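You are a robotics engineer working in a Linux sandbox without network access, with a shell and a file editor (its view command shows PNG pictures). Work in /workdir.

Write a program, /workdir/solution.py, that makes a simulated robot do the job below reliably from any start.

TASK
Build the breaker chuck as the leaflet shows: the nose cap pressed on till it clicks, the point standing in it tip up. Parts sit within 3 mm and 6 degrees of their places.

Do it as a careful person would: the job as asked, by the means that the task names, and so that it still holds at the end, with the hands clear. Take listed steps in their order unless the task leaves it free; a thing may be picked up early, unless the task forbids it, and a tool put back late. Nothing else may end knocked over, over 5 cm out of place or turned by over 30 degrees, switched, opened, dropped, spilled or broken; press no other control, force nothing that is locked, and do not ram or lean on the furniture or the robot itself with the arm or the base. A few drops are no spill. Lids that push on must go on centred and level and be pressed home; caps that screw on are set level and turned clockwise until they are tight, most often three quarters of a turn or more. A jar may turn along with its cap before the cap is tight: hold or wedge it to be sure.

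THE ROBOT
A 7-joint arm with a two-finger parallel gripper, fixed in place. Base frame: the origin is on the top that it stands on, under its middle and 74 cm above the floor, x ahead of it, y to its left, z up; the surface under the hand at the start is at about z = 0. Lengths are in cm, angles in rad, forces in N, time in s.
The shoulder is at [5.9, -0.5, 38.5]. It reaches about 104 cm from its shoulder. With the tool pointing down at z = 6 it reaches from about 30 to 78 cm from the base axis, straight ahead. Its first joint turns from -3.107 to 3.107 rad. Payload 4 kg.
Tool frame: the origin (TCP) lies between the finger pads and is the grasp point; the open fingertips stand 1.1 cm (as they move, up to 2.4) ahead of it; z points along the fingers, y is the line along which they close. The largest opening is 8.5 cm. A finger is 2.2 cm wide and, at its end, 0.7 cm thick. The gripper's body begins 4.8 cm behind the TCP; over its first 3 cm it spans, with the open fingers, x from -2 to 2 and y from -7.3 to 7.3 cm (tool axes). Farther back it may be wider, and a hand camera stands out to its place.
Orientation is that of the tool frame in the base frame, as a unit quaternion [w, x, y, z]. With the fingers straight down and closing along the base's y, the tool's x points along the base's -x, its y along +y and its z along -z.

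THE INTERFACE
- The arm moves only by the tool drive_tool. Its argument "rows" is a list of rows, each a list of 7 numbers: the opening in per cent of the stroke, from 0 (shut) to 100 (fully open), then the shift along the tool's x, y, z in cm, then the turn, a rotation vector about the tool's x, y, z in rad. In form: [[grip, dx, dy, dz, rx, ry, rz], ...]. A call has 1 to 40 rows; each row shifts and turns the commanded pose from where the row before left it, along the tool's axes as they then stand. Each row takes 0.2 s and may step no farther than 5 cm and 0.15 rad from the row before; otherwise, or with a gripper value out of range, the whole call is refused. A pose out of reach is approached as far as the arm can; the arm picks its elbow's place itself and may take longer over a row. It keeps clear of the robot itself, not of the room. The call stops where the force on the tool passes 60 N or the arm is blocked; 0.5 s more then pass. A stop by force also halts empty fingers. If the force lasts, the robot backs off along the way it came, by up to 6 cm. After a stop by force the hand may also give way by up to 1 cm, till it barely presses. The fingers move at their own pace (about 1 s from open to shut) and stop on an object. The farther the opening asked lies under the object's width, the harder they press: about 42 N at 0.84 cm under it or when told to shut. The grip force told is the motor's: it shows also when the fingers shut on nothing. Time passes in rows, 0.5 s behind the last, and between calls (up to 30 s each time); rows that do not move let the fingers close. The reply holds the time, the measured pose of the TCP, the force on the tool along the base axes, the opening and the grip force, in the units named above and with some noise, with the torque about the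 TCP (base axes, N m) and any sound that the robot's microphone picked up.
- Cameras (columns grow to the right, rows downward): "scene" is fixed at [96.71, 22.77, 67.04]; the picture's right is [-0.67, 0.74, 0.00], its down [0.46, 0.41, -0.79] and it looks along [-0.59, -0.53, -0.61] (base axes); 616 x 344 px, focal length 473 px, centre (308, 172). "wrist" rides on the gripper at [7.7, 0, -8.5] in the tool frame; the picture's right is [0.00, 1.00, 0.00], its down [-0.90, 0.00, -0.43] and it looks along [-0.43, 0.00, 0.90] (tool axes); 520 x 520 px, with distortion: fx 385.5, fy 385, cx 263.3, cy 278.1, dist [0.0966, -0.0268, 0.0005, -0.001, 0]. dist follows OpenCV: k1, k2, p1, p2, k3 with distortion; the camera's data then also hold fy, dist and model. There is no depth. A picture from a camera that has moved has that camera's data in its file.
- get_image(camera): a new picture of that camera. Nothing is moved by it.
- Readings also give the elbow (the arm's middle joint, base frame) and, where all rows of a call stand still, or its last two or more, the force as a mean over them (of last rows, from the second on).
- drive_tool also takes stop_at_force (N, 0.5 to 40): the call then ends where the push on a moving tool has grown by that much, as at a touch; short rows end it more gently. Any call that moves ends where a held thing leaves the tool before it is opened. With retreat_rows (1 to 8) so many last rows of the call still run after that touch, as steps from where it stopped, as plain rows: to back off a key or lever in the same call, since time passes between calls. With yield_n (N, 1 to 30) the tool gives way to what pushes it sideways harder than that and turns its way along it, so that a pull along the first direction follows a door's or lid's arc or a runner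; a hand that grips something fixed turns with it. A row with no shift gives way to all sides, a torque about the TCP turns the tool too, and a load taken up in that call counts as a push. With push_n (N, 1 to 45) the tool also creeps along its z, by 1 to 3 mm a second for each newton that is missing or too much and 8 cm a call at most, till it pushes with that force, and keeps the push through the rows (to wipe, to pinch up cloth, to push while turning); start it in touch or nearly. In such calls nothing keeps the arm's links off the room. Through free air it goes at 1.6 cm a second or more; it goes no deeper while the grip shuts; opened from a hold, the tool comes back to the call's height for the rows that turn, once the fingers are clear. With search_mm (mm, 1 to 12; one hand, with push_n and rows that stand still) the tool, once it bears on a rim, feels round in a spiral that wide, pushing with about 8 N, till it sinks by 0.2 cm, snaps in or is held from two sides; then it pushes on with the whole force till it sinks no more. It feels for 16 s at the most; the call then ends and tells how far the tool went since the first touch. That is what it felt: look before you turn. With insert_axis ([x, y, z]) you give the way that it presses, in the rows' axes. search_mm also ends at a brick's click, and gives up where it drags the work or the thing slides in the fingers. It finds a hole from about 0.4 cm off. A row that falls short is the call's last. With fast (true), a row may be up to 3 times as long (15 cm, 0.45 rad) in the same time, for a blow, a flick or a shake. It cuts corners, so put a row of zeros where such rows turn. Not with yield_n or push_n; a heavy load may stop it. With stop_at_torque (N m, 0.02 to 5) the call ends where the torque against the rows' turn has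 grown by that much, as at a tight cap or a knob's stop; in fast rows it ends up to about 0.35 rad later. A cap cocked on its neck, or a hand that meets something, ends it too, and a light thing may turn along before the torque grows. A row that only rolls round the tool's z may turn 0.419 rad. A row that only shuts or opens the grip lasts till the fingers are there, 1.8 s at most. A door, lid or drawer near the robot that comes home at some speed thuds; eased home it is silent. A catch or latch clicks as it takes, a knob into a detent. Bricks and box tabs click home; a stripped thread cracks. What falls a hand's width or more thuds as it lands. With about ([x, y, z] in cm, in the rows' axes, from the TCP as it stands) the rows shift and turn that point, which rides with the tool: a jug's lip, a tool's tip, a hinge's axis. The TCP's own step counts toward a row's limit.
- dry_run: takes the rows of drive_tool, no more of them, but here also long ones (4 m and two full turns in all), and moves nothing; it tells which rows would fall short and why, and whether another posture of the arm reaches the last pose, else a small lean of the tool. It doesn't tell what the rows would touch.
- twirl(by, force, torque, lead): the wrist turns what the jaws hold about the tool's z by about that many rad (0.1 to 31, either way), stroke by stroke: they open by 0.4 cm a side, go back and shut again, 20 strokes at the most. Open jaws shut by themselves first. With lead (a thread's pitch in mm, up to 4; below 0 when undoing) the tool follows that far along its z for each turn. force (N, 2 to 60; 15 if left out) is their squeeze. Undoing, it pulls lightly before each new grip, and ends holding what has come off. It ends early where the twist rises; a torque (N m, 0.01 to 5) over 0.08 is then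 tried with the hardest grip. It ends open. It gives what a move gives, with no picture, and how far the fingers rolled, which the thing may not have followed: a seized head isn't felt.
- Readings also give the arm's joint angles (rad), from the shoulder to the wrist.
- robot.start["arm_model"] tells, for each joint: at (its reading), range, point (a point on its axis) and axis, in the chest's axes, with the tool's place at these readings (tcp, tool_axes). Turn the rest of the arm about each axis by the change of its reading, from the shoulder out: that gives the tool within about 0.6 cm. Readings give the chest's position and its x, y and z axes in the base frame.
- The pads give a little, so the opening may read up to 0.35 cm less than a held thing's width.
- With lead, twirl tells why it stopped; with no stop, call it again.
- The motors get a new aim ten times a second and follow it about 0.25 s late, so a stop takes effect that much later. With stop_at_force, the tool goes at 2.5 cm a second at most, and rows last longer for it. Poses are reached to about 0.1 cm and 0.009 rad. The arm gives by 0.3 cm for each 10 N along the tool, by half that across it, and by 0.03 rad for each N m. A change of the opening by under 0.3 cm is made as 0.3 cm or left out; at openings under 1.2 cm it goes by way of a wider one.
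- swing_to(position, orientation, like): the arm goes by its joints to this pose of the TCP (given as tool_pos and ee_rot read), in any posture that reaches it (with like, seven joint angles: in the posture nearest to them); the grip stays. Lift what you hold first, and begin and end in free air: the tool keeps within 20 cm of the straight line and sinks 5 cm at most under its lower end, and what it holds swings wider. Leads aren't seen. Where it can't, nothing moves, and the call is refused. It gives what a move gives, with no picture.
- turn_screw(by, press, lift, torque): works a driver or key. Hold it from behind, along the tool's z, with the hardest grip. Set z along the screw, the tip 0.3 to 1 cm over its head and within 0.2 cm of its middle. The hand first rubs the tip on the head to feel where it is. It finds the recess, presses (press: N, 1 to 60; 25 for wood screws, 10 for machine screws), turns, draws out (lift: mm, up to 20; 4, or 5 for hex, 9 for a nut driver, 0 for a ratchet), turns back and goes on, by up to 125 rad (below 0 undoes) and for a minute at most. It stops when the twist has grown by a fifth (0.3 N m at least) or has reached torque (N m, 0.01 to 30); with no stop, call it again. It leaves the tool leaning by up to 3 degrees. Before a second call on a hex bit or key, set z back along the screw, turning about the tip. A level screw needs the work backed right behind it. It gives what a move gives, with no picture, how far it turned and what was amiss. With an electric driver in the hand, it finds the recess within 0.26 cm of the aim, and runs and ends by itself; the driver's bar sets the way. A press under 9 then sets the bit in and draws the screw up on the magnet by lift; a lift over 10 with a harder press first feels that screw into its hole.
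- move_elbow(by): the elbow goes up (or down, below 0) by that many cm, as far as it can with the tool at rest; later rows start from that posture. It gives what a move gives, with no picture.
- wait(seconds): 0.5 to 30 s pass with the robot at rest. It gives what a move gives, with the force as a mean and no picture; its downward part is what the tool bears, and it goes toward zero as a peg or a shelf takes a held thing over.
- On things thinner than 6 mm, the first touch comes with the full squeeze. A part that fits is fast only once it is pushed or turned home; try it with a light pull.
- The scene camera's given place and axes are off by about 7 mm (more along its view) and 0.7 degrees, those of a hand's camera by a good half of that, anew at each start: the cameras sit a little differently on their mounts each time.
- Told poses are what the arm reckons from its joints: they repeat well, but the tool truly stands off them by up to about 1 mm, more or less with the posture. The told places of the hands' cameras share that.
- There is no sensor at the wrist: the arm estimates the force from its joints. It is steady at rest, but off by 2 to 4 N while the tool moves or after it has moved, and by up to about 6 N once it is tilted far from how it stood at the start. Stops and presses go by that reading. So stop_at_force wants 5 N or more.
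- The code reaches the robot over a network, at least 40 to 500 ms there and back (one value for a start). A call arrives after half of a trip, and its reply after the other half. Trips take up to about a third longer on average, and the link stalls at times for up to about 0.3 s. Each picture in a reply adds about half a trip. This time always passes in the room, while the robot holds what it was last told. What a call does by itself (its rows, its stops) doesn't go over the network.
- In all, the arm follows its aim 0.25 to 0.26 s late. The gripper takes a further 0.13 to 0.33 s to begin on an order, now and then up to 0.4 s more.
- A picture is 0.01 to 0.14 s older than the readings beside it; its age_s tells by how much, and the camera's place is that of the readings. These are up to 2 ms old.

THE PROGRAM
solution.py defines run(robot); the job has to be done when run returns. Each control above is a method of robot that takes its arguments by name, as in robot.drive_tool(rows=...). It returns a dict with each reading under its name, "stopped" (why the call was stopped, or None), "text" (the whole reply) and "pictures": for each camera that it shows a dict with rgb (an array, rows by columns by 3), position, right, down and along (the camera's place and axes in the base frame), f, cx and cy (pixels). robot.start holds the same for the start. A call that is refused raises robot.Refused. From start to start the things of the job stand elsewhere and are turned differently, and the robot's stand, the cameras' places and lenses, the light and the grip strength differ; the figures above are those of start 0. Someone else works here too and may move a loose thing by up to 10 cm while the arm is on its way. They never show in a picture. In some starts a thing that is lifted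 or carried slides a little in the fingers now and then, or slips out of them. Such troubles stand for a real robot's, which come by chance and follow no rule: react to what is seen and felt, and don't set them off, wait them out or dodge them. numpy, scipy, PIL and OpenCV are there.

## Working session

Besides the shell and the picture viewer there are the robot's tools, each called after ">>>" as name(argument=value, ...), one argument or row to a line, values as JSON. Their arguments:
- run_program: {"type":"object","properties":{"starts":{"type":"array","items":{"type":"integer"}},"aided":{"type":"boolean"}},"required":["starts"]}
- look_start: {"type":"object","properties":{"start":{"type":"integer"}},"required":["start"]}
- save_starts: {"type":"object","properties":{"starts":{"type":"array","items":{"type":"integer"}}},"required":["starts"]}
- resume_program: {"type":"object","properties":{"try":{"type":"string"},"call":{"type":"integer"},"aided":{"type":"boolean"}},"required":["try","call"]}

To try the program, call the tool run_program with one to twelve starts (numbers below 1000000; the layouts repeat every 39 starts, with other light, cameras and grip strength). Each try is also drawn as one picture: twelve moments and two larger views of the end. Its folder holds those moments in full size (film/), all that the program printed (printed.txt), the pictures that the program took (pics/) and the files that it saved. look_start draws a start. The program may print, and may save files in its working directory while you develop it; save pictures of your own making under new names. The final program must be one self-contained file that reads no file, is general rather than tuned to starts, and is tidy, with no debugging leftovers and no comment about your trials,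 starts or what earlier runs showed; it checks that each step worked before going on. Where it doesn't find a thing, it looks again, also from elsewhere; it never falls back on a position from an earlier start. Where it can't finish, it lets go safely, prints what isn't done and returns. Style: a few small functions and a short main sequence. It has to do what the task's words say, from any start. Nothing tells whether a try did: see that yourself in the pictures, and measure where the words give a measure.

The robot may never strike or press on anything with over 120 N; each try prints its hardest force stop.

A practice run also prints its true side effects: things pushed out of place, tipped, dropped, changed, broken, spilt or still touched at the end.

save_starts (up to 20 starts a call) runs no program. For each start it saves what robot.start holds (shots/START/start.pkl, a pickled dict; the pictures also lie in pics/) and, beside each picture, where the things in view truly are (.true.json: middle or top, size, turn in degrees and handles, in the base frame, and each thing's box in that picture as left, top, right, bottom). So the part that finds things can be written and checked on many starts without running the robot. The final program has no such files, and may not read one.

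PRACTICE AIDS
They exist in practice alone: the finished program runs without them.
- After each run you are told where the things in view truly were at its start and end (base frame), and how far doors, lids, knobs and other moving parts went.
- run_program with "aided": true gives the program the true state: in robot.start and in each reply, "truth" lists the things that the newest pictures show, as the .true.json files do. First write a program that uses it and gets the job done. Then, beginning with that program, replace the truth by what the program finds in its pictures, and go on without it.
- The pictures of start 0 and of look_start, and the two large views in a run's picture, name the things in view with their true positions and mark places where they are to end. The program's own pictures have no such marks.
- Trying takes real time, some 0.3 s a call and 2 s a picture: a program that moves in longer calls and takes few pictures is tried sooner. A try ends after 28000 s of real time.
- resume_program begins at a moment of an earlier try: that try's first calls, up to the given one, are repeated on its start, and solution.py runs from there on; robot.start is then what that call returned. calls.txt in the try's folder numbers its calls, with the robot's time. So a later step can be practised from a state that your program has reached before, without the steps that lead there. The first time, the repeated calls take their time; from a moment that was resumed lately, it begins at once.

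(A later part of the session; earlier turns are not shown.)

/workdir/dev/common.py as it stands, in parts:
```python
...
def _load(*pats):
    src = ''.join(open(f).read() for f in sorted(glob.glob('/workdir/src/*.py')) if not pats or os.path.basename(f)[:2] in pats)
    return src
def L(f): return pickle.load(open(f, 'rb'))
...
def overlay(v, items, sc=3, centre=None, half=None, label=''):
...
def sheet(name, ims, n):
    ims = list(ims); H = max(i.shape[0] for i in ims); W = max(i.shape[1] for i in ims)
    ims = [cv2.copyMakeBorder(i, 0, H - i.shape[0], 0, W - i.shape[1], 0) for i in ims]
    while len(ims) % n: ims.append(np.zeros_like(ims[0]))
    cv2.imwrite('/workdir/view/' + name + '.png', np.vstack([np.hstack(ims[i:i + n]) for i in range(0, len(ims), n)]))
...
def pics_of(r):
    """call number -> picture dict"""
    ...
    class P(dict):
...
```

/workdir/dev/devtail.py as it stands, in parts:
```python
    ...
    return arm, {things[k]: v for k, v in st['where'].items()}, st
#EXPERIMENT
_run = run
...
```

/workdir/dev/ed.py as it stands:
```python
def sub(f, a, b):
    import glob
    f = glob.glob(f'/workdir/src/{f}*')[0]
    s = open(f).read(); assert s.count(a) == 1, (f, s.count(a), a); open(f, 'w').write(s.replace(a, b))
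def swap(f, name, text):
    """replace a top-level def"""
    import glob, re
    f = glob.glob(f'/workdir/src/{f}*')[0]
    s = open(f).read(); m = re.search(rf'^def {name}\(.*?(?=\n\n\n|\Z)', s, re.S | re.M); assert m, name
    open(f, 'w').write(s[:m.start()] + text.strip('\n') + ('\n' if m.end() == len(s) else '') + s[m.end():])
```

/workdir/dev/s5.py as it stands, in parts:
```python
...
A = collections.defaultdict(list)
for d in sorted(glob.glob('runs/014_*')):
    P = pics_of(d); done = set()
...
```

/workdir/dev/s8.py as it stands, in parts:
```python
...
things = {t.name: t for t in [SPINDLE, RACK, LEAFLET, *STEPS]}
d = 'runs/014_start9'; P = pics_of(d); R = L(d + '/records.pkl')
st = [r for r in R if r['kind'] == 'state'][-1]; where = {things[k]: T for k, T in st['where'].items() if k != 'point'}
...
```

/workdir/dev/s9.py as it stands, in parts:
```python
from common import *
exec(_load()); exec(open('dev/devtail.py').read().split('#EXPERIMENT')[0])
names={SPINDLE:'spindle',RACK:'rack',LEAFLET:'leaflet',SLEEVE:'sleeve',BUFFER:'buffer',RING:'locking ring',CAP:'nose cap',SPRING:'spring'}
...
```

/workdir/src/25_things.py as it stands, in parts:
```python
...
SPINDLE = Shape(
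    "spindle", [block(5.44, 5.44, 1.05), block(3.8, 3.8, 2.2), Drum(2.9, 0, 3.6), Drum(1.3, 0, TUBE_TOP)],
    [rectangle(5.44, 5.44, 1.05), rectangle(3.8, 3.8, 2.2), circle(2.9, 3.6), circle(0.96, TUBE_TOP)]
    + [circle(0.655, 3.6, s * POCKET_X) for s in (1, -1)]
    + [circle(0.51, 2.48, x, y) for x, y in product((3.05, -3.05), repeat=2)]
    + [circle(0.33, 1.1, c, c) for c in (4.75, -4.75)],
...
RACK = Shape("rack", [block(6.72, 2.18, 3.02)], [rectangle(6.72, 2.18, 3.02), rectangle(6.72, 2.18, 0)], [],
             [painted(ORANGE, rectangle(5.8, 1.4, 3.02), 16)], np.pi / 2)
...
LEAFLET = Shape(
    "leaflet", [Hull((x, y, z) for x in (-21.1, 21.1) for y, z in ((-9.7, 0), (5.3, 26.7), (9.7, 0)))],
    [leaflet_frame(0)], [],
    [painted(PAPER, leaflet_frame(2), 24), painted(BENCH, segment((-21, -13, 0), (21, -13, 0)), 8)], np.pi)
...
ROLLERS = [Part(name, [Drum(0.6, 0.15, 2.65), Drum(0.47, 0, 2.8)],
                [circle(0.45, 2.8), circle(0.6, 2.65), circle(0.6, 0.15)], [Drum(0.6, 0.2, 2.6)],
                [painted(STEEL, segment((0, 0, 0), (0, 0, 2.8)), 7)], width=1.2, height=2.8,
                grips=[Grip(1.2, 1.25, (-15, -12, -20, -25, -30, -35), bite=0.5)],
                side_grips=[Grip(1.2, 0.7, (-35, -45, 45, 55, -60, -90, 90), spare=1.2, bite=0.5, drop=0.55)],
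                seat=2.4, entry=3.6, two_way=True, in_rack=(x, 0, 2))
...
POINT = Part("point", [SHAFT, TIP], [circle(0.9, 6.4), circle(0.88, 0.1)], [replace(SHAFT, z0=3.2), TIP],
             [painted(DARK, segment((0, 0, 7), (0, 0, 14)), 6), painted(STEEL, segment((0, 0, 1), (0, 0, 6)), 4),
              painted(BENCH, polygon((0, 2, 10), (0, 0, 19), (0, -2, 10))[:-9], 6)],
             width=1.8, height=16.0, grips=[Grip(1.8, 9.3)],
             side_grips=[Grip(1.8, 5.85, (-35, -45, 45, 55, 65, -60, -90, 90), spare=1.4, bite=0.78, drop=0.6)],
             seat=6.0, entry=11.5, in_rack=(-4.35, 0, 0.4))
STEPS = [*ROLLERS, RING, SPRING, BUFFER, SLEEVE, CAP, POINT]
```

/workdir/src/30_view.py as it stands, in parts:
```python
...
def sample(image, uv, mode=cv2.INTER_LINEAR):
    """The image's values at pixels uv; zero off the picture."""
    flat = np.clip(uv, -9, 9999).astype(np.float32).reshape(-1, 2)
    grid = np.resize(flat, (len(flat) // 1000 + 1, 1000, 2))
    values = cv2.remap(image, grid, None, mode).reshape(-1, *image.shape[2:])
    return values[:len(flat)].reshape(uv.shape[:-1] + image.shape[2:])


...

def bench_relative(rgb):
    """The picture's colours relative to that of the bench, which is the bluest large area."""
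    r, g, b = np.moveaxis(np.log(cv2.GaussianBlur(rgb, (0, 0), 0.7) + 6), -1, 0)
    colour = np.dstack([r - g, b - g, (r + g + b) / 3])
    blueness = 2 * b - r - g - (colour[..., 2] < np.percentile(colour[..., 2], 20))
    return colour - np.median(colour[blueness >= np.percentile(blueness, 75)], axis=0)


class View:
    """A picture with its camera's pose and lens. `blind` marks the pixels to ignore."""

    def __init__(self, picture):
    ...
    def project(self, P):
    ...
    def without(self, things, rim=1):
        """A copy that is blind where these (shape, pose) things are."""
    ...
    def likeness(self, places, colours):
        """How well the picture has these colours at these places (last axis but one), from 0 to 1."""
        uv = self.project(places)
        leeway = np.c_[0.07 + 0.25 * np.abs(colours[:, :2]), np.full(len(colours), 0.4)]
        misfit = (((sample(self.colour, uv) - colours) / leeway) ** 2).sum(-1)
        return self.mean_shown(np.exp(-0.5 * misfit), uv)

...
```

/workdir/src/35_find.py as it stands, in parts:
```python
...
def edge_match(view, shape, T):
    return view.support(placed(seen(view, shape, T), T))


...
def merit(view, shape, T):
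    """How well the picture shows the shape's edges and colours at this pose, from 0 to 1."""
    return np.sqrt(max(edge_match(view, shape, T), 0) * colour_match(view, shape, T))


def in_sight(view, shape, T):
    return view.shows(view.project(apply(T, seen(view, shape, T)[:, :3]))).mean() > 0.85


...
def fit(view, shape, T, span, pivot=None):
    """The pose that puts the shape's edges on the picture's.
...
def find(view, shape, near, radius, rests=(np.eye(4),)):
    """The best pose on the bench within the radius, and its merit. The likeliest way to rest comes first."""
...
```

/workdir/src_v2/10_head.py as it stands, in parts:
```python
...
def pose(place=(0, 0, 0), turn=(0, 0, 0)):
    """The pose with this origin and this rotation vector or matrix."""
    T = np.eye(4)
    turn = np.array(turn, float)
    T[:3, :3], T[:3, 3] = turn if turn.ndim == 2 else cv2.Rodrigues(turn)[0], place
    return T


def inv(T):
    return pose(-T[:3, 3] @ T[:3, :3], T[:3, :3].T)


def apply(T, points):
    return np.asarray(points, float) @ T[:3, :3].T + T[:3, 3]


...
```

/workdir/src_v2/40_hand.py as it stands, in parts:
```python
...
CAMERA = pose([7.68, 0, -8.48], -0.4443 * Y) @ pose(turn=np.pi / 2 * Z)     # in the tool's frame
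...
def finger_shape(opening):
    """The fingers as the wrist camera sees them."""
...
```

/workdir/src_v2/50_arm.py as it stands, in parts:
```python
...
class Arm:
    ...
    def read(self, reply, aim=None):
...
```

>>> run_program(
  starts=[1,9,13,18,21,29,32,33,35,37,25,36],
  aided=true,
)

```text
start 1: the program ran to its end; ended at 565 s after 283 calls; force stops 0; side effects: none; picture: runs/015_start1/film.png
truly, at the start (base frame, cm): locking roller middle [25.3, 30.6, 3.4], turned 9.0 degrees; locking roller middle [29.5, 31.3, 3.4], turned 9.0 degrees; locking ring middle [36.6, 13.0, 1.1], turned -38.0 degrees; coil spring middle [69.7, 33.9, 1.2], turned -152.0 degrees; buffer ring middle [69.7, 26.7, 0.6], turned 113.0 degrees; grip sleeve middle [58.0, 32.4, 2.0], turned -114.0 degrees; short breaker point middle [20.8, 29.9, 8.4], turned 9.0 degrees; rubber nose cap middle [27.0, 37.7, 0.9], turned 9.0 degrees; chuck leaflet middle [34.6, 57.3, 13.3], turned 14.0 degrees
truly, at the end (base frame, cm): locking ring middle [44.5, 29.7, 4.7], turned -59.0 degrees; grip sleeve middle [44.5, 29.5, 7.7], turned -75.0 degrees; short breaker point middle [44.5, 29.6, 14.0], turned -75.0 degrees; rubber nose cap middle [44.5, 29.6, 10.7], turned -16.0 degrees
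[52] SETBACK the second locking roller slipped in the fingers TRUE [34.0, 27.3, 0.6] tilt 90 in tool [ 3.36 -1.08 13.01]
[221] SETBACK the nose cap isn't between the fingers TRUE [35.0, 41.3, 0.9] tilt 0 in tool [ 0.89 -8.82  1.98]
The chuck is built.
calls 283 cpu 28

start 9: the program ran to its end; ended at 742 s after 361 calls; force stops 0; side effects: none; picture: runs/015_start9/film.png
truly, at the start (base frame, cm): locking roller middle [25.3, 25.6, 3.4], turned 9.0 degrees; locking roller middle [29.5, 26.3, 3.4], turned 9.0 degrees; locking ring middle [32.7, 38.0, 1.1], turned -167.0 degrees; coil spring middle [72.8, 24.8, 1.2], turned -80.0 degrees; buffer ring middle [44.3, 37.7, 0.6], turned 109.0 degrees; grip sleeve middle [81.1, 35.0, 2.0], turned -12.0 degrees; short breaker point middle [20.8, 24.9, 8.4], turned 9.0 degrees; rubber nose cap middle [59.4, 30.0, 0.9], turned 62.0 degrees
truly, at the end (base frame, cm): locking ring middle [44.5, 24.7, 4.7], turned 172.0 degrees; coil spring middle [44.5, 24.7, 6.9], turned -26.0 degrees; buffer ring middle [44.5, 24.6, 8.7], turned 88.0 degrees; grip sleeve middle [105.2, 11.2, 2.7], turned 143.0 degrees; short breaker point middle [20.8, 24.9, 8.4], turned 9.0 degrees; rubber nose cap middle [59.4, 30.0, 0.9], turned 62.0 degrees
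[53] SETBACK the second locking roller slipped in the fingers TRUE [33.3, 23.5, 0.6] tilt 90 in tool [ 2.01  1.02 13.59]
[206] SETBACK the grip sleeve slipped in the fingers TRUE [82.4, 28.8, 2.9] tilt 85 in tool [-26.58  24.66  15.78]
[245] SETBACK the grip sleeve is nowhere to be seen TRUE [105.2, 11.2, 2.7] tilt 90 in tool [ 22.2  -14.6   50.33]
[273] SETBACK the grip sleeve is nowhere to be seen TRUE [105.2, 11.2, 2.7] tilt 90 in tool [ 22.11 -14.86  50.2 ]
[302] SETBACK the grip sleeve is nowhere to be seen TRUE [105.2, 11.2, 2.7] tilt 90 in tool [ 22.08 -14.91  50.36]
[331] SETBACK the grip sleeve is nowhere to be seen TRUE [105.2, 11.2, 2.7] tilt 90 in tool [ 21.96 -14.95  50.33]
[360] SETBACK the grip sleeve is nowhere to be seen TRUE [105.2, 11.2, 2.7] tilt 90 in tool [ 22.05 -14.69  50.29]
Stopped: the grip sleeve is nowhere to be seen. Not done: grip sleeve, nose cap, point.
calls 361 cpu 126

start 13: the program ran to its end; ended at 426 s after 228 calls; force stops 0; side effects: none; picture: runs/015_start13/film.png
truly, at the start (base frame, cm): locking roller middle [20.6, 69.7, 3.4], turned -81.0 degrees; locking roller middle [21.3, 65.5, 3.4], turned -81.0 degrees; locking ring middle [5.8, 37.5, 1.1], turned -8.0 degrees; coil spring middle [27.3, 43.5, 1.2], turned -146.0 degrees; buffer ring middle [42.4, 22.4, 0.6], turned 129.0 degrees; grip sleeve middle [25.3, 33.6, 2.0], turned -33.0 degrees; short breaker point middle [19.9, 74.2, 8.4], turned -81.0 degrees; rubber nose cap middle [28.6, 60.0, 0.9], turned -56.0 degrees
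truly, at the end (base frame, cm): locking ring middle [19.7, 50.5, 4.7], turned 1.0 degrees; grip sleeve middle [19.5, 50.5, 7.7], turned 21.0 degrees; short breaker point middle [19.6, 50.5, 14.0], turned -81.0 degrees; rubber nose cap middle [19.6, 50.5, 10.7], turned -48.0 degrees; chuck leaflet middle [49.5, 62.0, 13.3], turned -80.0 degrees
The chuck is built.
calls 228 cpu 26

start 18: the program ran to its end; ended at 492 s after 229 calls; force stops 0; side effects: none; picture: runs/015_start18/film.png
truly, at the start (base frame, cm): locking roller middle [25.3, 25.6, 3.4], turned 9.0 degrees; locking roller middle [29.5, 26.3, 3.4], turned 9.0 degrees; locking ring middle [53.0, 31.3, 1.1], turned 79.0 degrees; coil spring middle [37.0, 15.3, 1.2], turned -86.0 degrees; buffer ring middle [61.8, 25.7, 0.6], turned 4.0 degrees; grip sleeve middle [68.5, 56.8, 2.0], turned -12.0 degrees; short breaker point middle [20.8, 24.9, 8.4], turned 9.0 degrees; rubber nose cap middle [34.4, 21.4, 0.9], turned -162.0 degrees; chuck leaflet middle [38.1, 48.9, 13.3], turned 0.0 degrees
truly, at the end (base frame, cm): locking ring middle [44.6, 24.6, 4.7], turned 29.0 degrees; grip sleeve middle [44.5, 24.5, 7.7], turned 42.0 degrees; short breaker point middle [44.5, 24.6, 14.0], turned -81.0 degrees; rubber nose cap middle [44.5, 24.6, 10.7], turned 177.0 degrees; chuck leaflet middle [38.1, 48.9, 13.3], turned 0.0 degrees
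The chuck is built.
calls 229 cpu 26

start 21: the program ran to its end; ended at 410 s after 228 calls; force stops 0; side effects: none; picture: runs/015_start21/film.png
truly, at the start (base frame, cm): locking roller middle [35.3, 30.6, 3.4], turned 9.0 degrees; locking roller middle [39.5, 31.3, 3.4], turned 9.0 degrees; locking ring middle [35.0, 39.6, 1.1], turned 33.0 degrees; coil spring middle [74.8, 22.3, 1.2], turned 86.0 degrees; buffer ring middle [45.6, 33.7, 0.6], turned -49.0 degrees; grip sleeve middle [88.0, 34.4, 2.0], turned 139.0 degrees; short breaker point middle [30.8, 29.9, 8.4], turned 9.0 degrees; rubber nose cap middle [56.5, 16.7, 0.9], turned -127.0 degrees; chuck leaflet middle [44.3, 59.6, 13.3], turned 5.0 degrees
truly, at the end (base frame, cm): locking ring middle [54.5, 29.7, 4.7], turned -3.0 degrees; grip sleeve middle [54.5, 29.6, 7.7], turned -107.0 degrees; short breaker point middle [54.5, 29.6, 14.0], turned 69.0 degrees; rubber nose cap middle [54.5, 29.6, 10.7], turned -118.0 degrees
The chuck is built.
calls 228 cpu 26

start 29: the program ran to its end; ended at 520 s after 243 calls; force stops 0; side effects: none; picture: runs/015_start29/film.png
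truly, at the start (base frame, cm): locking roller middle [35.3, 30.6, 3.4], turned 9.0 degrees; locking roller middle [39.5, 31.3, 3.4], turned 9.0 degrees; locking ring middle [73.3, 23.2, 1.1], turned -99.0 degrees; coil spring middle [84.4, 46.0, 1.2], turned 87.0 degrees; buffer ring middle [72.2, 33.4, 0.6], turned 169.0 degrees; grip sleeve middle [43.2, 40.3, 2.0], turned 42.0 degrees; short breaker point middle [30.8, 29.9, 8.4], turned 9.0 degrees; rubber nose cap middle [25.5, 21.6, 0.9], turned -108.0 degrees
truly, at the end (base frame, cm): locking ring middle [54.5, 29.7, 4.7], turned -90.0 degrees; grip sleeve middle [54.5, 29.7, 7.7], turned 20.0 degrees; short breaker point middle [54.5, 29.6, 14.0], turned 54.0 degrees; rubber nose cap middle [54.5, 29.6, 10.7], turned 113.0 degrees
[185] SETBACK the nose cap isn't between the fingers TRUE [30.4, 24.7, 0.9] tilt 0 in tool [ 2.57 -5.25  2.41]
The chuck is built.
calls 243 cpu 27

start 32: the program ran to its end; ended at 503 s after 240 calls; force stops 0; side effects: none; picture: runs/015_start32/film.png
truly, at the start (base frame, cm): locking roller middle [35.3, 35.6, 3.4], turned 9.0 degrees; locking roller middle [39.5, 36.3, 3.4], turned 9.0 degrees; locking ring middle [64.2, 32.6, 1.1], turned 159.0 degrees; coil spring middle [43.7, 24.6, 1.2], turned -6.0 degrees; buffer ring middle [72.0, 46.1, 0.6], turned 4.0 degrees; grip sleeve middle [89.3, 38.5, 2.0], turned -159.0 degrees; short breaker point middle [30.8, 34.9, 8.4], turned 9.0 degrees; rubber nose cap middle [51.6, 44.5, 0.9], turned 53.0 degrees; circuit board middle [-10.4, 38.5, 0.7], turned 12.0 degrees; battery cover middle [-10.7, 27.3, 2.1], turned 9.0 degrees
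truly, at the end (base frame, cm): locking ring middle [54.5, 34.6, 4.7], turned 167.0 degrees; grip sleeve middle [54.5, 34.5, 7.7], turned -151.0 degrees; short breaker point middle [54.5, 34.6, 14.0], turned -6.0 degrees; rubber nose cap middle [54.5, 34.6, 10.7], turned 47.0 degrees
The chuck is built.
calls 240 cpu 26

start 33: the program ran to its end; ended at 463 s after 225 calls; force stops 0; side effects: none; picture: runs/015_start33/film.png
truly, at the start (base frame, cm): locking roller middle [40.3, 25.6, 3.4], turned 9.0 degrees; locking ring middle [67.7, 37.1, 1.1], turned -72.0 degrees; coil spring middle [50.4, 23.9, 1.2], turned -107.0 degrees; buffer ring middle [43.6, 34.8, 0.6], turned 163.0 degrees; grip sleeve middle [88.9, 28.1, 2.0], turned -24.0 degrees; short breaker point middle [35.8, 24.9, 8.4], turned 9.0 degrees; rubber nose cap middle [58.6, 7.3, 0.9], turned 44.0 degrees; circuit board middle [-5.4, 28.5, 0.7], turned 12.0 degrees
truly, at the end (base frame, cm): locking ring middle [59.6, 24.6, 4.7], turned -76.0 degrees; grip sleeve middle [59.6, 24.5, 7.7], turned -120.0 degrees; short breaker point middle [59.5, 24.6, 14.0], turned 69.0 degrees; rubber nose cap middle [59.5, 24.6, 10.7], turned 53.0 degrees
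The chuck is built.
calls 225 cpu 25

start 35: the program ran to its end; ended at 468 s after 249 calls; force stops 0; side effects: none; picture: runs/015_start35/film.png
truly, at the start (base frame, cm): locking roller middle [30.3, 25.6, 3.4], turned 9.0 degrees; locking ring middle [30.8, 35.7, 1.1], turned 145.0 degrees; coil spring middle [60.6, 16.2, 1.2], turned -73.0 degrees; buffer ring middle [70.2, 32.6, 0.6], turned -51.0 degrees; grip sleeve middle [52.4, 37.3, 2.0], turned -27.0 degrees; short breaker point middle [25.8, 24.9, 8.4], turned 9.0 degrees; rubber nose cap middle [16.6, 17.0, 0.9], turned 28.0 degrees; chuck leaflet middle [49.2, 56.1, 13.3], turned 9.0 degrees
truly, at the end (base frame, cm): locking ring middle [49.5, 24.6, 4.7], turned 109.0 degrees; grip sleeve middle [49.5, 24.6, 7.7], turned -30.0 degrees; short breaker point middle [49.5, 24.6, 14.0], turned -82.0 degrees; rubber nose cap middle [49.5, 24.6, 10.7], turned -150.0 degrees
[189] SETBACK the nose cap slipped in the fingers TRUE [16.7, 16.8, 0.9] tilt 0 in tool [-7.2  -0.14  6.51]
The chuck is built.
calls 249 cpu 27

start 37: the program ran to its end; ended at 631 s after 294 calls; force stops 0; side effects: none; picture: runs/015_start37/film.png
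truly, at the start (base frame, cm): locking roller middle [35.3, 35.6, 3.4], turned 9.0 degrees; locking roller middle [39.5, 36.3, 3.4], turned 9.0 degrees; locking ring middle [71.0, 39.7, 1.1], turned -176.0 degrees; coil spring middle [75.0, 23.4, 1.2], turned 170.0 degrees; buffer ring middle [66.9, 28.6, 0.6], turned -128.0 degrees; grip sleeve middle [85.0, 39.7, 2.0], turned -60.0 degrees; short breaker point middle [30.8, 34.9, 8.4], turned 9.0 degrees; rubber nose cap middle [35.0, 42.1, 0.9], turned -153.0 degrees; chuck leaflet middle [53.9, 61.9, 13.3], turned 18.0 degrees
truly, at the end (base frame, cm): locking ring middle [54.5, 34.6, 4.7], turned -165.0 degrees; coil spring middle [54.5, 34.7, 6.9], turned 179.0 degrees; buffer ring middle [54.6, 34.7, 10.8], turned -112.0 degrees; grip sleeve middle [85.0, 39.7, 2.0], turned -60.0 degrees; short breaker point middle [30.8, 34.9, 8.4], turned 9.0 degrees; rubber nose cap middle [35.0, 42.1, 0.9], turned -153.0 degrees
[132] SETBACK the buffer ring isn't between the fingers TRUE [60.3, 23.7, 0.6] tilt 0 in tool [-1.17  6.79  2.33]
[193] SETBACK the buffer ring is nowhere to be seen TRUE [54.6, 34.7, 10.8] tilt 16 in tool [-29.54 -28.29  17.36]
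[218] SETBACK the buffer ring is nowhere to be seen TRUE [54.6, 34.7, 10.8] tilt 16 in tool [-29.45 -28.38  17.39]
[243] SETBACK the buffer ring is nowhere to be seen TRUE [54.6, 34.7, 10.8] tilt 16 in tool [-29.43 -28.33  17.43]
[268] SETBACK the buffer ring is nowhere to be seen TRUE [54.6, 34.7, 10.8] tilt 16 in tool [-29.61 -28.27  17.34]
[293] SETBACK the buffer ring is nowhere to be seen TRUE [54.6, 34.7, 10.8] tilt 16 in tool [-29.51 -28.29  17.42]
Stopped: the buffer ring is nowhere to be seen. Not done: buffer ring, grip sleeve, nose cap, point.
calls 294 cpu 204

start 25: the program ran to its end; ended at 1223 s after 471 calls; force stops 0; side effects: ch buffer on the floor; picture: runs/015_start25/film.png
truly, at the start (base frame, cm): locking roller middle [63.8, 34.7, 3.4], turned -126.0 degrees; locking roller middle [61.4, 31.3, 3.4], turned -126.0 degrees; locking ring middle [51.7, -18.5, 1.1], turned 120.0 degrees; coil spring middle [39.4, 3.8, 1.2], turned -20.0 degrees; buffer ring middle [39.6, 28.2, 0.6], turned -40.0 degrees; grip sleeve middle [42.2, -10.7, 2.0], turned -30.0 degrees; short breaker point middle [66.5, 38.4, 8.4], turned -126.0 degrees; rubber nose cap middle [52.8, 32.7, 0.9], turned -67.0 degrees; chuck leaflet middle [75.0, 8.8, 13.3], turned -110.0 degrees
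truly, at the end (base frame, cm): locking ring middle [49.6, 21.9, 4.7], turned 160.0 degrees; coil spring middle [49.6, 21.8, 6.9], turned 49.0 degrees; buffer ring middle [-64.8, -1.3, -73.4], turned 63.0 degrees; grip sleeve middle [42.2, -10.7, 2.0], turned -30.0 degrees; short breaker point middle [66.5, 38.4, 8.4], turned -126.0 degrees; rubber nose cap middle [52.8, 32.7, 0.9], turned -67.0 degrees; chuck leaflet middle [75.0, 8.8, 13.3], turned -110.0 degrees
[222] SETBACK the buffer ring can't be pinned down TRUE [27.7, 36.0, 9.5] tilt 37 in tool [ 0.04 -3.79  1.75]
[354] SETBACK the buffer ring is nowhere to be seen TRUE [-64.8, -1.3, -73.4] tilt 0 in tool [-168.66   -4.57   45.68]
[383] SETBACK the buffer ring is nowhere to be seen TRUE [-64.8, -1.3, -73.4] tilt 0 in tool [-168.74   -4.2    45.47]
[412] SETBACK the buffer ring is nowhere to be seen TRUE [-64.8, -1.3, -73.4] tilt 0 in tool [-168.64   -4.32   45.83]
[441] SETBACK the buffer ring is nowhere to be seen TRUE [-64.8, -1.3, -73.4] tilt 0 in tool [-168.51   -3.75   46.37]
[470] SETBACK the buffer ring is nowhere to be seen TRUE [-64.8, -1.3, -73.4] tilt 0 in tool [-168.54   -4.2    46.27]
Stopped: the buffer ring is nowhere to be seen. Not done: buffer ring, grip sleeve, nose cap, point.
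calls 471 cpu 406

start 36: the program ran to its end; ended at 525 s after 318 calls; force stops 0; side effects: none; picture: runs/015_start36/film.png
truly, at the start (base frame, cm): locking roller middle [30.3, 25.6, 3.4], turned 9.0 degrees; locking roller middle [34.5, 26.3, 3.4], turned 9.0 degrees; locking ring middle [62.8, 19.6, 1.1], turned -25.0 degrees; coil spring middle [41.1, 35.4, 1.2], turned 1.0 degrees; buffer ring middle [46.8, 14.0, 0.6], turned 19.0 degrees; grip sleeve middle [73.3, 24.0, 2.0], turned -50.0 degrees; short breaker point middle [25.8, 24.9, 8.4], turned 9.0 degrees; rubber nose cap middle [25.5, 34.6, 0.9], turned 37.0 degrees; chuck leaflet middle [50.1, 52.1, 13.3], turned -8.0 degrees
truly, at the end (base frame, cm): locking ring middle [49.5, 24.7, 4.7], turned 14.0 degrees; coil spring middle [49.4, 24.6, 6.9], turned -20.0 degrees; buffer ring middle [42.5, 7.6, 0.6], turned 6.0 degrees; grip sleeve middle [73.3, 24.0, 2.0], turned -50.0 degrees; short breaker point middle [25.8, 24.9, 8.4], turned 9.0 degrees; rubber nose cap middle [25.5, 34.6, 0.9], turned 37.0 degrees
[124] SETBACK the buffer ring isn't between the fingers TRUE [42.5, 7.6, 0.6] tilt 0 in tool [-7.43 -0.04  2.35]
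[168] SETBACK the buffer ring can't be pinned down TRUE [42.5, 7.6, 0.6] tilt 0 in tool [ 0.09 -1.53 10.4 ]
[205] SETBACK the buffer ring can't be pinned down TRUE [42.5, 7.6, 0.6] tilt 0 in tool [ 0.07 -1.45 10.35]
[242] SETBACK the buffer ring can't be pinned down TRUE [42.5, 7.6, 0.6] tilt 0 in tool [ 0.09 -1.42 10.36]
[279] SETBACK the buffer ring can't be pinned down TRUE [42.5, 7.6, 0.6] tilt 0 in tool [ 0.07 -1.47 10.34]
[316] SETBACK the buffer ring can't be pinned down TRUE [42.5, 7.6, 0.6] tilt 0 in tool [ 0.07 -1.51 10.3 ]
Stopped: the buffer ring can't be pinned down. Not done: buffer ring, grip sleeve, nose cap, point.
calls 318 cpu 50
```

```bash
cd /workdir; for s in 25 36 37; do echo "== $s"; grep -v "travel\|refresh\|] look" runs/015_start$s/log.txt | sed -n '/plan buffer/,$p' | head -24 | cut -c1-200; done
```

```text
== 25
[130] plan buffer ring [39.72 28.48 -0.  ] lean 0.0 cost 3.36 tilt 0.0 yaw 15.0
[134] close buffer ring 0.89 [39.41 28.23 -0.  ] 0.0
[134] plan buffer ring [39.41 28.23 -0.  ] lean 0.0 cost 2.94 tilt 0.0 yaw 15.0
[138] between [0.01 0.02 0.13] 0.82 TRUE [39.6, 28.2, 0.6] tilt 0 in tool [ 0.17 -1.38  2.29]
[139] gripped 1.12 35.2 off [0.02 0.05 0.03]
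[142] in hand [0.11 0.08 0.01] -0.75 [0.84 0.84 0.84] w 1.12 34.7 TRUE [39.5, 28.2, 8.7] tilt 1 in tool [ 0.1  -1.42  2.26] 
[145] in hand [ 0.   -0.01  0.  ] 0.4 [0.83 0.84 0.84] w 1.12 34.1 TRUE [49.7, 21.9, 15.7] tilt 2 in tool [ 0.08 -1.38  2.24] 
[147] in hand [ 0. -0.  0.] 0.06 [0.83 0.83 0.83] w 1.12 35.4 TRUE [49.6, 21.9, 12.2] tilt 1 in tool [ 0.07 -1.4   2.31] 
[147] line up [ 0.03 -0.07  0.  ] spindle [-0.01 -0.07  0.01] aim off [-0.04 -0.01  0.  ] [ 0.2  -0.07 -0.01]
[149] push [ 0.01 -0.01 -0.07] [-1.9 -0.2  4.7] 1.12 True
[155] TRUE [61.7, 20.7, 21.6] tilt 24 in tool [ 0.08 -5.09  0.98]
[155] check buffer ring [ 0.   -0.06 -0.04] 0.09 0.17 0.07
[157] TRUE [58.2, 27.0, 23.3] tilt 14 in tool [-0.01 -5.08  0.98]
[157] check buffer ring [ 0.   -0.03 -0.01] 0.0 0.23 0.07
[159] TRUE [41.7, 31.3, 21.6] tilt 24 in tool [-0.06 -5.05  0.96]
[159] check buffer ring [-0.06  0.03 -0.05] 0.1 0.03 0.03
[161] spot buffer ring 0.46 [28.38 43.44  2.  ] 90.0
[163] spot buffer ring 0.57 [49.97 45.26  2.  ] 90.0
[164] spot buffer ring 0.2 [ 66.56 -33.83   0.  ] 0.0
[166] spot buffer ring 0.41 [18.89 31.75  2.  ] 90.0
[168] spot buffer ring 0.59 [29.13 32.73  2.  ] 90.0
[168] plan buffer ring [29.13 32.73  2.  ] lean 90.0 cost 23.61 tilt 52.0 yaw 31.59
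[171] close buffer ring 0.07 [18.52 32.47  2.  ] 90.0
[174] spot buffer ring 0.37 [11.86 38.77  2.  ] 90.0
== 36
[116] plan buffer ring [46.44 13.84  0.  ] lean 0.0 cost 3.34 tilt 0.0 yaw 45.0
[120] close buffer ring 0.48 [46.74 13.87 -0.  ] 0.0
[120] plan buffer ring [46.74 13.87 -0.  ] lean 0.0 cost 2.96 tilt 0.0 yaw 45.0
[124] between [ 0.1  -0.07 -0.02] 0.02 TRUE [42.5, 7.6, 0.6] tilt 0 in tool [-7.43 -0.04  2.35]
[124] SETBACK the buffer ring isn't between the fingers TRUE [42.5, 7.6, 0.6] tilt 0 in tool [-7.43 -0.04  2.35]
[128] TRUE [42.5, 7.6, 0.6] tilt 0 in tool [-14.43 -11.18  30.96]
[128] check buffer ring [ 0.08  0.05 -0.03] 0.09 0.22 0.08
[131] TRUE [42.5, 7.6, 0.6] tilt 0 in tool [ 5.2  17.   21.79]
[131] check buffer ring [ 0.02 -0.   -0.02] 0.04 0.11 0.06
[133] TRUE [42.5, 7.6, 0.6] tilt 0 in tool [-20.14   2.33  29.92]
[133] check buffer ring [ 0.02  0.04 -0.04] 0.08 0.16 0.07
[135] spot buffer ring 0.88 [42.42  7.82 -0.  ] 0.0
[135] plan buffer ring [42.42  7.82 -0.  ] lean 0.0 cost 3.64 tilt 0.0 yaw 15.0
[138] close buffer ring 0.43 [42.38  7.53 -0.  ] 0.0
[141] spot buffer ring 0.81 [42.47  7.57  0.  ] 0.0
[141] plan buffer ring [42.47  7.57  0.  ] lean 0.0 cost 3.56 tilt 0.0 yaw 15.0
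[144] close buffer ring 0.4 [42.39  7.52 -0.  ] 0.0
[147] spot buffer ring 0.8 [42.43  7.56  0.  ] 0.0
[147] plan buffer ring [42.43  7.56  0.  ] lean 0.0 cost 3.56 tilt 0.0 yaw 15.0
[150] close buffer ring 0.38 [42.38  7.51 -0.  ] 0.0
[153] spot buffer ring 0.8 [42.45  7.59  0.  ] 0.0
[153] plan buffer ring [42.45  7.59  0.  ] lean 0.0 cost 3.56 tilt 0.0 yaw 15.0
[156] close buffer ring 0.38 [42.39  7.52 -0.  ] 0.0
[159] spot buffer ring 0.79 [42.42  7.57  0.  ] 0.0
== 37
[125] plan buffer ring [66.95 28.55  0.  ] lean 0.0 cost 3.23 tilt 0.0 yaw -45.0
[128] close buffer ring 0.61 [66.94 28.7   0.  ] 0.0
[128] plan buffer ring [66.94 28.7   0.  ] lean 0.0 cost 3.01 tilt 0.0 yaw -45.0
[132] between [ 0.01  0.01 -0.11] 0.03 TRUE [60.3, 23.7, 0.6] tilt 0 in tool [-1.17  6.79  2.33]
[132] SETBACK the buffer ring isn't between the fingers TRUE [60.3, 23.7, 0.6] tilt 0 in tool [-1.17  6.79  2.33]
[137] spot buffer ring 0.86 [60.36 23.69  0.  ] 0.0
[137] plan buffer ring [60.36 23.69  0.  ] lean 0.0 cost 3.03 tilt 0.0 yaw 30.0
[140] close buffer ring 0.74 [60.27 23.66  0.  ] 0.0
[140] plan buffer ring [60.27 23.66  0.  ] lean 0.0 cost 2.91 tilt 0.0 yaw 30.0
[144] between [ 0.01 -0.09 -0.13] 0.77 TRUE [60.3, 23.7, 0.6] tilt 0 in tool [ 0.08 -1.52  2.34]
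[145] gripped 1.12 24.0 off [-0.02  0.02 -0.  ]
[148] in hand [0.11 0.01 0.01] -1.13 [0.78 0.78 0.78] w 1.12 23.8 TRUE [60.2, 23.6, 8.6] tilt 1 in tool [-0.07 -1.43  2.35] 
[151] in hand [ 0. -0.  0.] 0.15 [0.75 0.75 0.75] w 1.12 24.2 TRUE [54.7, 34.6, 15.7] tilt 2 in tool [-0.04 -1.45  2.36] 
[153] in hand [-0. -0.  0.] 0.11 [0.76 0.76 0.76] w 1.12 23.6 TRUE [54.7, 34.6, 12.2] tilt 2 in tool [-0.04 -1.41  2.34] 
[153] line up [-0.02  0.07  0.01] spindle [-0.01  0.07  0.04] aim off [ 0.   -0.01  0.03] [-0.14  0.19 -0.19]
[155] STOP stopped in row 6: the force on the tool changed by as much as was asked; the commanded pose now lies on the ro
[155] push [ 0.01 -0.07  0.29] [-2.  -0.3  1.4] 1.12 False
[156] push [ 0.02 -0.06  0.28] [-3.4 -1.5  6. ] 1.12 True
[162] TRUE [54.6, 34.7, 10.8] tilt 16 in tool [-5.63 -0.06 15.53]
[162] check buffer ring [ 0.04  0.   -0.01] 0.06 -0.0 0.0
[164] TRUE [54.6, 34.7, 10.8] tilt 16 in tool [-5.54 -0.04 15.47]
[164] check buffer ring [ 0.05 -0.01 -0.04] 0.07 0.03 0.08
[167] TRUE [54.6, 34.7, 10.8] tilt 16 in tool [-5.49  0.07 15.58]
[167] check buffer ring [ 0.03 -0.    0.01] 0.04 -0.01 0.0
```

```bash
cd /workdir && sed -n '148,156p' runs/015_start25/calls.txt | cut -c1-260; cat > dev/pv.py <<'E'
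from common import *
exec(_load())
ims = []
for a in sys.argv[2:]:
    d, ns = a.split(':'); P = pics_of('runs/' + d)
    ims += [overlay(View(P[int(n)]), [], 1, label=f'{d} {n}') for n in ns.split(',')]
sheet('a', ims, int(sys.argv[1]))
E
python dev/pv.py 3 015_start25:147,155 015_start36:120,144 015_start37:153,162
```

```text
148 310.6 s drive_tool
149 312.5 s drive_tool
150 314.0 s drive_tool
151 315.3 s drive_tool
152 316.2 s drive_tool
153 318.8 s drive_tool
154 322.1 s swing_to
155 322.3 s get_image
156 324.5 s swing_to
```

View /workdir/view/a.png

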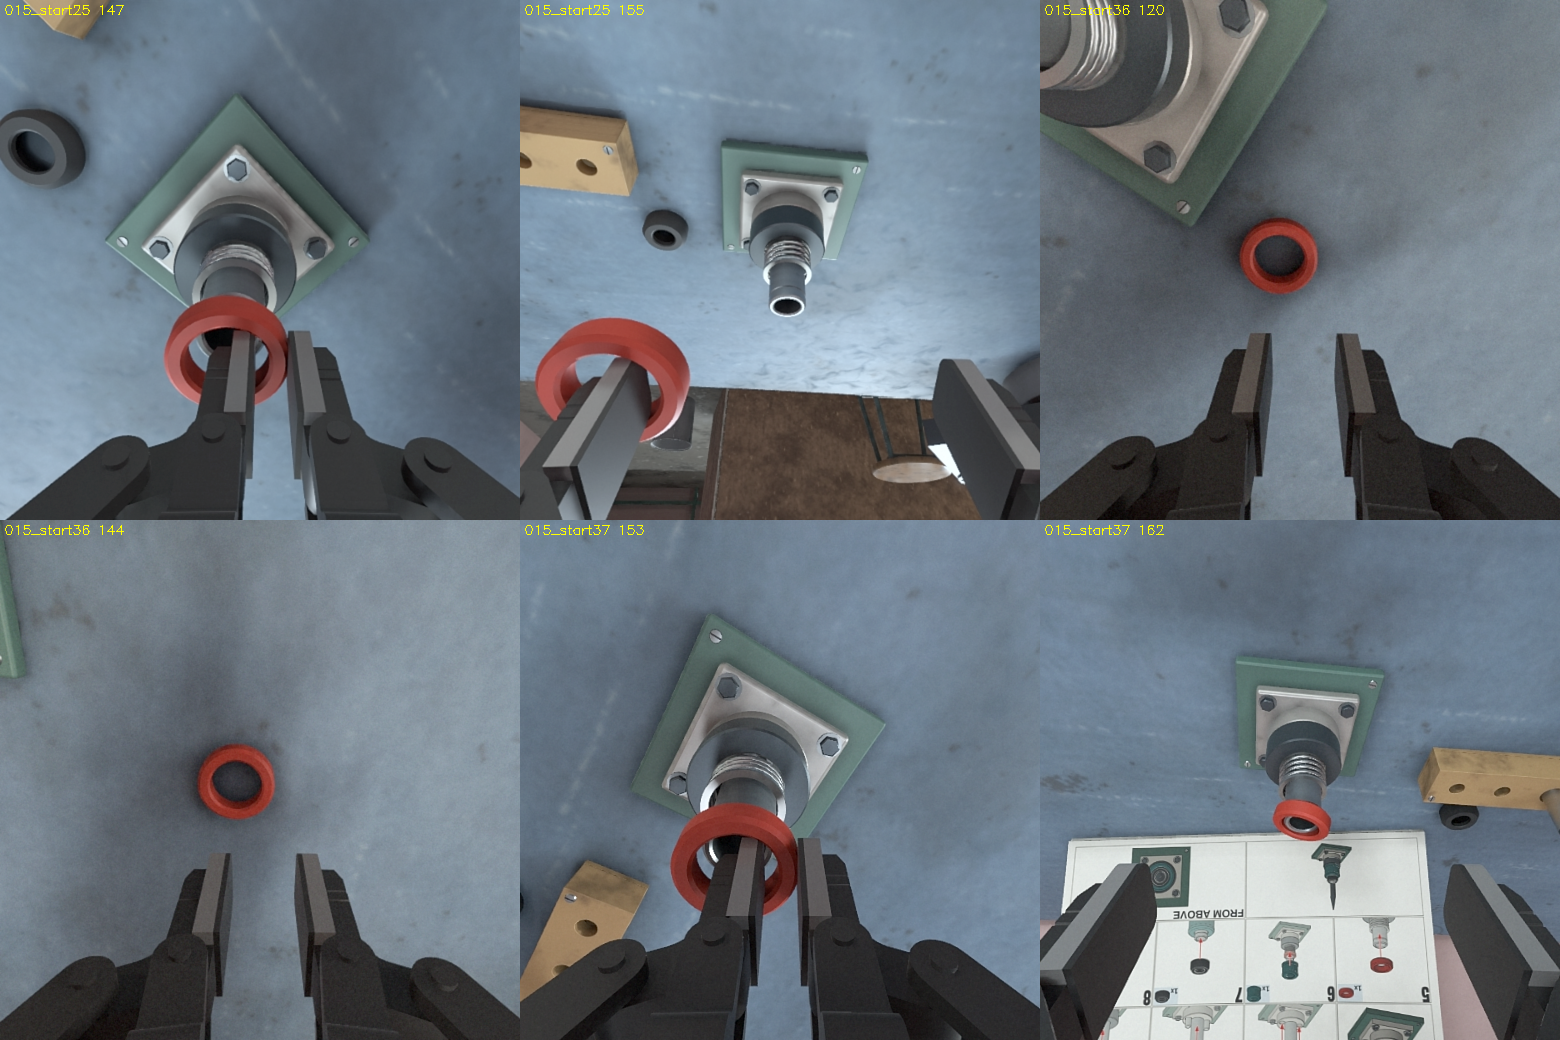

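```bash
cd /workdir && cat > dev/s10.py <<'E'
from common import *
import re, collections
exec(_load()); exec(open('dev/devtail.py').read().split('#EXPERIMENT')[0])
parts = {p.name: p for p in STEPS}
A = collections.defaultdict(list); D = []
for d in sorted(glob.glob('runs/014_*') + glob.glob('runs/015_*')):
    P = pics_of(d); st = [r for r in L(d + '/records.pkl') if r['kind'] == 'state'][0]; done = set()
    for l in open(d + '/log.txt'):
        m = re.match(r'\[(\d+)\] close ([a-z ]+) ([\d.]+) \[(.*)\] ([\d.]+)', l)
        if not m or float(m[5]) > 1 or m[2] in done or parts[m[2]].in_rack: continue
        done.add(m[2]); part = parts[m[2]]; v = View(P[int(m[1])]); tool = v.camera @ inv(CAMERA); v.camera = tool @ st['mount']
        v = v.without([(finger_shape(min(part.grips[0].width + part.grips[0].spare, 8.5)), tool)])
        T = fit(v, part, pose(np.array(m[4].split(), float)), [.3, .3, 0, 0, 0, 0])
        cols = [np.median(sample(v.colour, v.project(apply(T, s[:, :3]))), 0) for s in part.swatches]
        lk = [v.likeness(apply(T, s[:, :3]), s[:, 3:]) for s in part.swatches]
        A[part.name].append((d[5:], edge_match(v, part, T), *lk, *cols[0], *cols[1]))
for k, rows in A.items():
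    a = np.array([r[1:] for r in rows]); print(k, parts[k].swatches[0][0, 3:], len(a)); print('  ', np.percentile(a, [0, 10, 50, 90, 100], axis=0))
    for r in rows:
        if r[2] < .35: print('    ', r[0], np.array(r[1:]))
E
python dev/s10.py
```

```text
locking ring [ 0.09 -0.07 -0.45] 20
   [[ 0.58  0.42  0.13  0.04 -0.08 -0.73  0.02 -0.04 -0.45]
 [ 0.7   0.67  0.48  0.05 -0.07 -0.6   0.02 -0.03 -0.42]
 [ 0.72  0.78  0.58  0.07 -0.07 -0.49  0.03 -0.02 -0.29]
 [ 0.75  0.89  0.73  0.07 -0.06 -0.24  0.05 -0.01 -0.19]
 [ 0.77  0.92  0.78  0.08 -0.06 -0.14  0.07  0.   -0.1 ]]
coil spring [ 0.17 -0.13  0.2 ] 20
   [[ 0.55  0.    0.37  0.13 -0.24 -0.92  0.01 -0.02 -0.5 ]
 [ 0.68  0.34  0.49  0.13 -0.16 -0.42  0.01 -0.02 -0.4 ]
 [ 0.84  0.7   0.66  0.17 -0.14 -0.01  0.03 -0.01 -0.29]
 [ 0.9   0.86  0.79  0.2  -0.13  0.35  0.04 -0.   -0.14]
 [ 0.93  0.95  0.9   1.07 -0.12  0.56  0.05 -0.   -0.11]]
     014_start1 [ 0.55  0.    0.67  1.07 -0.24 -0.92  0.02 -0.02 -0.11]
     014_start3 [ 0.75  0.35  0.6   0.2  -0.14 -0.42  0.03 -0.01 -0.34]
     015_start21 [ 0.66  0.3   0.62  0.17 -0.14 -0.44  0.02 -0.   -0.34]
buffer ring [ 0.95 -0.2  -0.2 ] 19
   [[ 0.81  0.19  0.2   0.97 -0.35 -0.79  0.01 -0.04 -0.44]
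 [ 0.86  0.31  0.3   1.01 -0.31 -0.61  0.02 -0.02 -0.32]
 [ 0.89  0.68  0.68  1.1  -0.27 -0.41  0.04 -0.01 -0.21]
 [ 0.91  0.92  0.9   1.23 -0.23 -0.22  0.06 -0.   -0.08]
 [ 0.93  0.96  0.97  1.27 -0.22 -0.19  0.07  0.    0.04]]
     014_start16 [ 0.88  0.33  0.2   1.18 -0.28 -0.67  0.05 -0.02 -0.33]
     014_start6 [ 0.81  0.32  0.71  1.24 -0.31 -0.46  0.04  0.   -0.14]
     015_start18 [ 0.86  0.35  0.64  1.23 -0.3  -0.59  0.04 -0.01 -0.28]
     015_start29 [ 0.9   0.25  0.64  1.27 -0.35 -0.41  0.04 -0.01 -0.21]
     015_start36 [ 0.86  0.19  0.51  1.22 -0.3  -0.79  0.04 -0.01 -0.44]
grip sleeve [-0.3  -0.11 -0.3 ] 16
   [[ 0.62  0.36  0.19 -0.37 -0.13 -0.67 -0.03 -0.05 -0.58]
 [ 0.67  0.39  0.4  -0.36 -0.13 -0.5  -0.01 -0.03 -0.39]
 [ 0.71  0.73  0.58 -0.27 -0.12 -0.36  0.02 -0.02 -0.31]
 [ 0.8   0.9   0.73 -0.13 -0.11 -0.3   0.03 -0.   -0.21]
 [ 0.81  0.93  0.82 -0.08 -0.11 -0.21  0.04  0.   -0.18]]
nose cap [ 0.12 -0.1  -0.62] 15
   [[ 0.66  0.48  0.42  0.14 -0.13 -1.05  0.   -0.02 -0.5 ]
 [ 0.69  0.62  0.51  0.14 -0.13 -0.95  0.01 -0.02 -0.39]
 [ 0.75  0.82  0.67  0.15 -0.12 -0.73  0.03 -0.01 -0.24]
 [ 0.81  0.92  0.89  0.17 -0.11 -0.65  0.04 -0.   -0.11]
 [ 0.84  0.97  0.95  0.18 -0.1  -0.63  0.05  0.   -0.06]]
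```

```bash
cd /workdir && python - <<'E'
exec(open('/workdir/dev/ed.py').read())
swap('30', 'bench_relative', '''
def bench_relative(rgb):
    """The picture's colours relative to the bench round them, which is the bluest large area."""
    r, g, b = np.moveaxis(np.log(cv2.GaussianBlur(rgb, (0, 0), 0.7) + 6), -1, 0)
    colour = np.dstack([r - g, b - g, (r + g + b) / 3])
    blueness = 2 * b - r - g - (colour[..., 2] < np.percentile(colour[..., 2], 20))
    colour -= np.median(colour[blueness >= np.percentile(blueness, 75)], axis=0)
    bench = np.exp(-((colour / np.float32([0.08, 0.06, 0.8])) ** 4).sum(-1))
    colour[..., 2] -= cv2.blur(bench * colour[..., 2], (101, 101)) / (cv2.blur(bench, (101, 101)) + 0.02)
    return colour
''')
E
cat > dev/s11.py <<'E'
from common import *
import re, collections
exec(_load()); exec(open('dev/devtail.py').read().split('#EXPERIMENT')[0])
things = {t.name: t for t in [SPINDLE, RACK, LEAFLET, *STEPS]}; RINGS = STEPS[2:7]
if not os.path.exists('dev/looks.pkl'):
    D = []
    for d in sorted(glob.glob('runs/014_*') + glob.glob('runs/015_*')):
        if d.endswith('014_start1'): continue
        P = pics_of(d); st = [r for r in L(d + '/records.pkl') if r['kind'] == 'state'][0]; done = set()
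        def wrist(n, w):
            v = View(P[n]); tool = v.camera @ inv(CAMERA); return P[n], tool @ st['mount'], [(finger_shape(w), tool)]
        def add(kind, p, cam, mask, items, span):
            v = View(p); v.camera = v.camera if cam is None else cam; v = v.without(mask)
            items = [(t.name, fit(v, t, T, [span, span, 0, 0, 0, 0])) for t, T in items if in_sight(v, t, T)]
            D.append((d[5:], kind, p, v.camera, v.blind, [(k, T) for k, T in items if edge_match(v, things[k], T) > .45]))
        items = [(things[k], T) for k, T in st['where'].items() if things[k] not in (*ROLLERS, POINT)]
        add('over', *wrist(P.calls[0], 8.5), items, .8)
        add('scene', L(f'shots/{d.split("start")[1]}/start.pkl')['pictures']['scene'], None, [], items, 2.5)
        for l in open(d + '/log.txt'):
            m = re.match(r'\[(\d+)\] close ([a-z ]+) ([\d.]+) \[(.*)\] ([\d.]+)', l)
            if not m or float(m[5]) > 1 or m[2] in done or things[m[2]].in_rack: continue
            done.add(m[2]); part = things[m[2]]
            add('close', *wrist(int(m[1]), min(part.grips[0].width + part.grips[0].spare, 8.5)), [(part, pose(np.array(m[4].split(), float)))], .3)
    pickle.dump(D, open('dev/looks.pkl', 'wb'))
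A = collections.defaultdict(list); C = collections.defaultdict(list)
for d, kind, p, cam, blind, items in L('dev/looks.pkl'):
    v = View(p); v.camera, v.blind = cam, blind
    for k, T in items:
        t = things[k]; cols = [np.median(sample(v.colour, v.project(apply(T, s[:, :3]))), 0) for s in t.swatches]
        A[k, kind].append([merit(v, t, T), *np.concatenate(cols)])
        if t in RINGS and 'rival' in sys.argv:
            for o in RINGS:
                if o is not t: C[o.name, k].append(find(v, o, T[:3, 3], 2, o.rests).merit)
for k, rows in sorted(A.items()):
    a = np.array(rows); print(f'{k[0][:12]:12} {k[1]:5} {len(a):2} merit', np.percentile(a[:, 0], [0, 20, 50]), 'colour', np.median(a[:, 1:], 0), '+-', a[:, 1:].std(0))
for k, v in sorted(C.items()): print(k, np.percentile(v, [50, 90, 100]))
E
python dev/s11.py
```

```text
buffer ring  close 17 merit [0.59 0.66 0.85] colour [ 1.09 -0.25 -0.23  0.04 -0.01 -0.06] +- [0.1  0.04 0.09 0.02 0.01 0.05]
buffer ring  over  16 merit [0.81 0.89 0.91] colour [ 1.03 -0.23 -0.2   0.02 -0.01 -0.04] +- [0.05 0.02 0.05 0.01 0.01 0.03]
buffer ring  scene 17 merit [0.65 0.81 0.86] colour [ 0.97 -0.19 -0.25  0.01 -0.   -0.07] +- [0.07 0.04 0.05 0.02 0.   0.05]
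coil spring  close 19 merit [0.51 0.75 0.81] colour [ 0.17 -0.14  0.29  0.03 -0.01 -0.09] +- [0.02 0.01 0.25 0.01 0.01 0.05]
coil spring  over  18 merit [0.62 0.74 0.83] colour [ 0.14 -0.12  0.38  0.01 -0.01 -0.08] +- [0.02 0.02 0.24 0.01 0.01 0.04]
coil spring  scene 15 merit [0.6  0.64 0.72] colour [ 0.17 -0.11  0.05  0.01 -0.01 -0.08] +- [0.03 0.01 0.14 0.03 0.02 0.08]
grip sleeve  close 16 merit [0.54 0.66 0.7 ] colour [-0.27 -0.12 -0.17  0.02 -0.02 -0.11] +- [0.09 0.01 0.09 0.02 0.01 0.06]
grip sleeve  over  14 merit [0.46 0.73 0.76] colour [-0.32 -0.12 -0.22 -0.   -0.01 -0.09] +- [0.08 0.01 0.12 0.01 0.01 0.05]
grip sleeve  scene 19 merit [0.58 0.71 0.78] colour [-0.29 -0.12 -0.24 -0.03 -0.02 -0.17] +- [0.05 0.01 0.07 0.1  0.03 0.23]
leaflet      scene 19 merit [0.61 0.77 0.87] colour [ 0.16 -0.16  0.68 -0.   -0.    0.03] +- [0.02 0.02 0.09 0.01 0.01 0.04]
locking ring close 19 merit [0.59 0.66 0.72] colour [ 0.07 -0.07 -0.21  0.03 -0.02 -0.12] +- [0.01 0.   0.15 0.01 0.01 0.07]
locking ring over  15 merit [0.59 0.69 0.76] colour [ 0.07 -0.07 -0.26  0.01 -0.01 -0.07] +- [0.03 0.01 0.19 0.01 0.01 0.05]
locking ring scene 19 merit [0.68 0.8  0.85] colour [ 0.12 -0.08 -0.48  0.01 -0.01 -0.12] +- [0.02 0.01 0.11 0.02 0.01 0.07]
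nose cap     close 15 merit [0.71 0.78 0.81] colour [ 0.15 -0.12 -0.52  0.03 -0.01 -0.05] +- [0.01 0.01 0.05 0.01 0.01 0.05]
nose cap     over  15 merit [0.64 0.81 0.87] colour [ 0.14 -0.11 -0.53  0.01 -0.01 -0.06] +- [0.01 0.01 0.08 0.02 0.01 0.18]
nose cap     scene 18 merit [0.54 0.75 0.82] colour [ 0.11 -0.09 -0.68  0.   -0.01 -0.08] +- [0.01 0.02 0.05 0.07 0.08 0.08]
rack         over  18 merit [0.82 0.83 0.84] colour [ 0.38 -0.46  0.14] +- [0.01 0.01 0.04]
rack         scene 17 merit [0.63 0.77 0.81] colour [ 0.37 -0.47  0.11] +- [0.01 0.02 0.03]
spindle      over  18 merit [0.76 0.77 0.79] colour [-0.04 -0.19 -0.11  0.17 -0.16  0.52] +- [0.01 0.01 0.05 0.01 0.01 0.05]
spindle      scene 17 merit [0.51 0.54 0.56] colour [-0.07 -0.2  -0.27  0.18 -0.17 -0.02] +- [0.02 0.01 0.03 0.01 0.   0.1 ]
```

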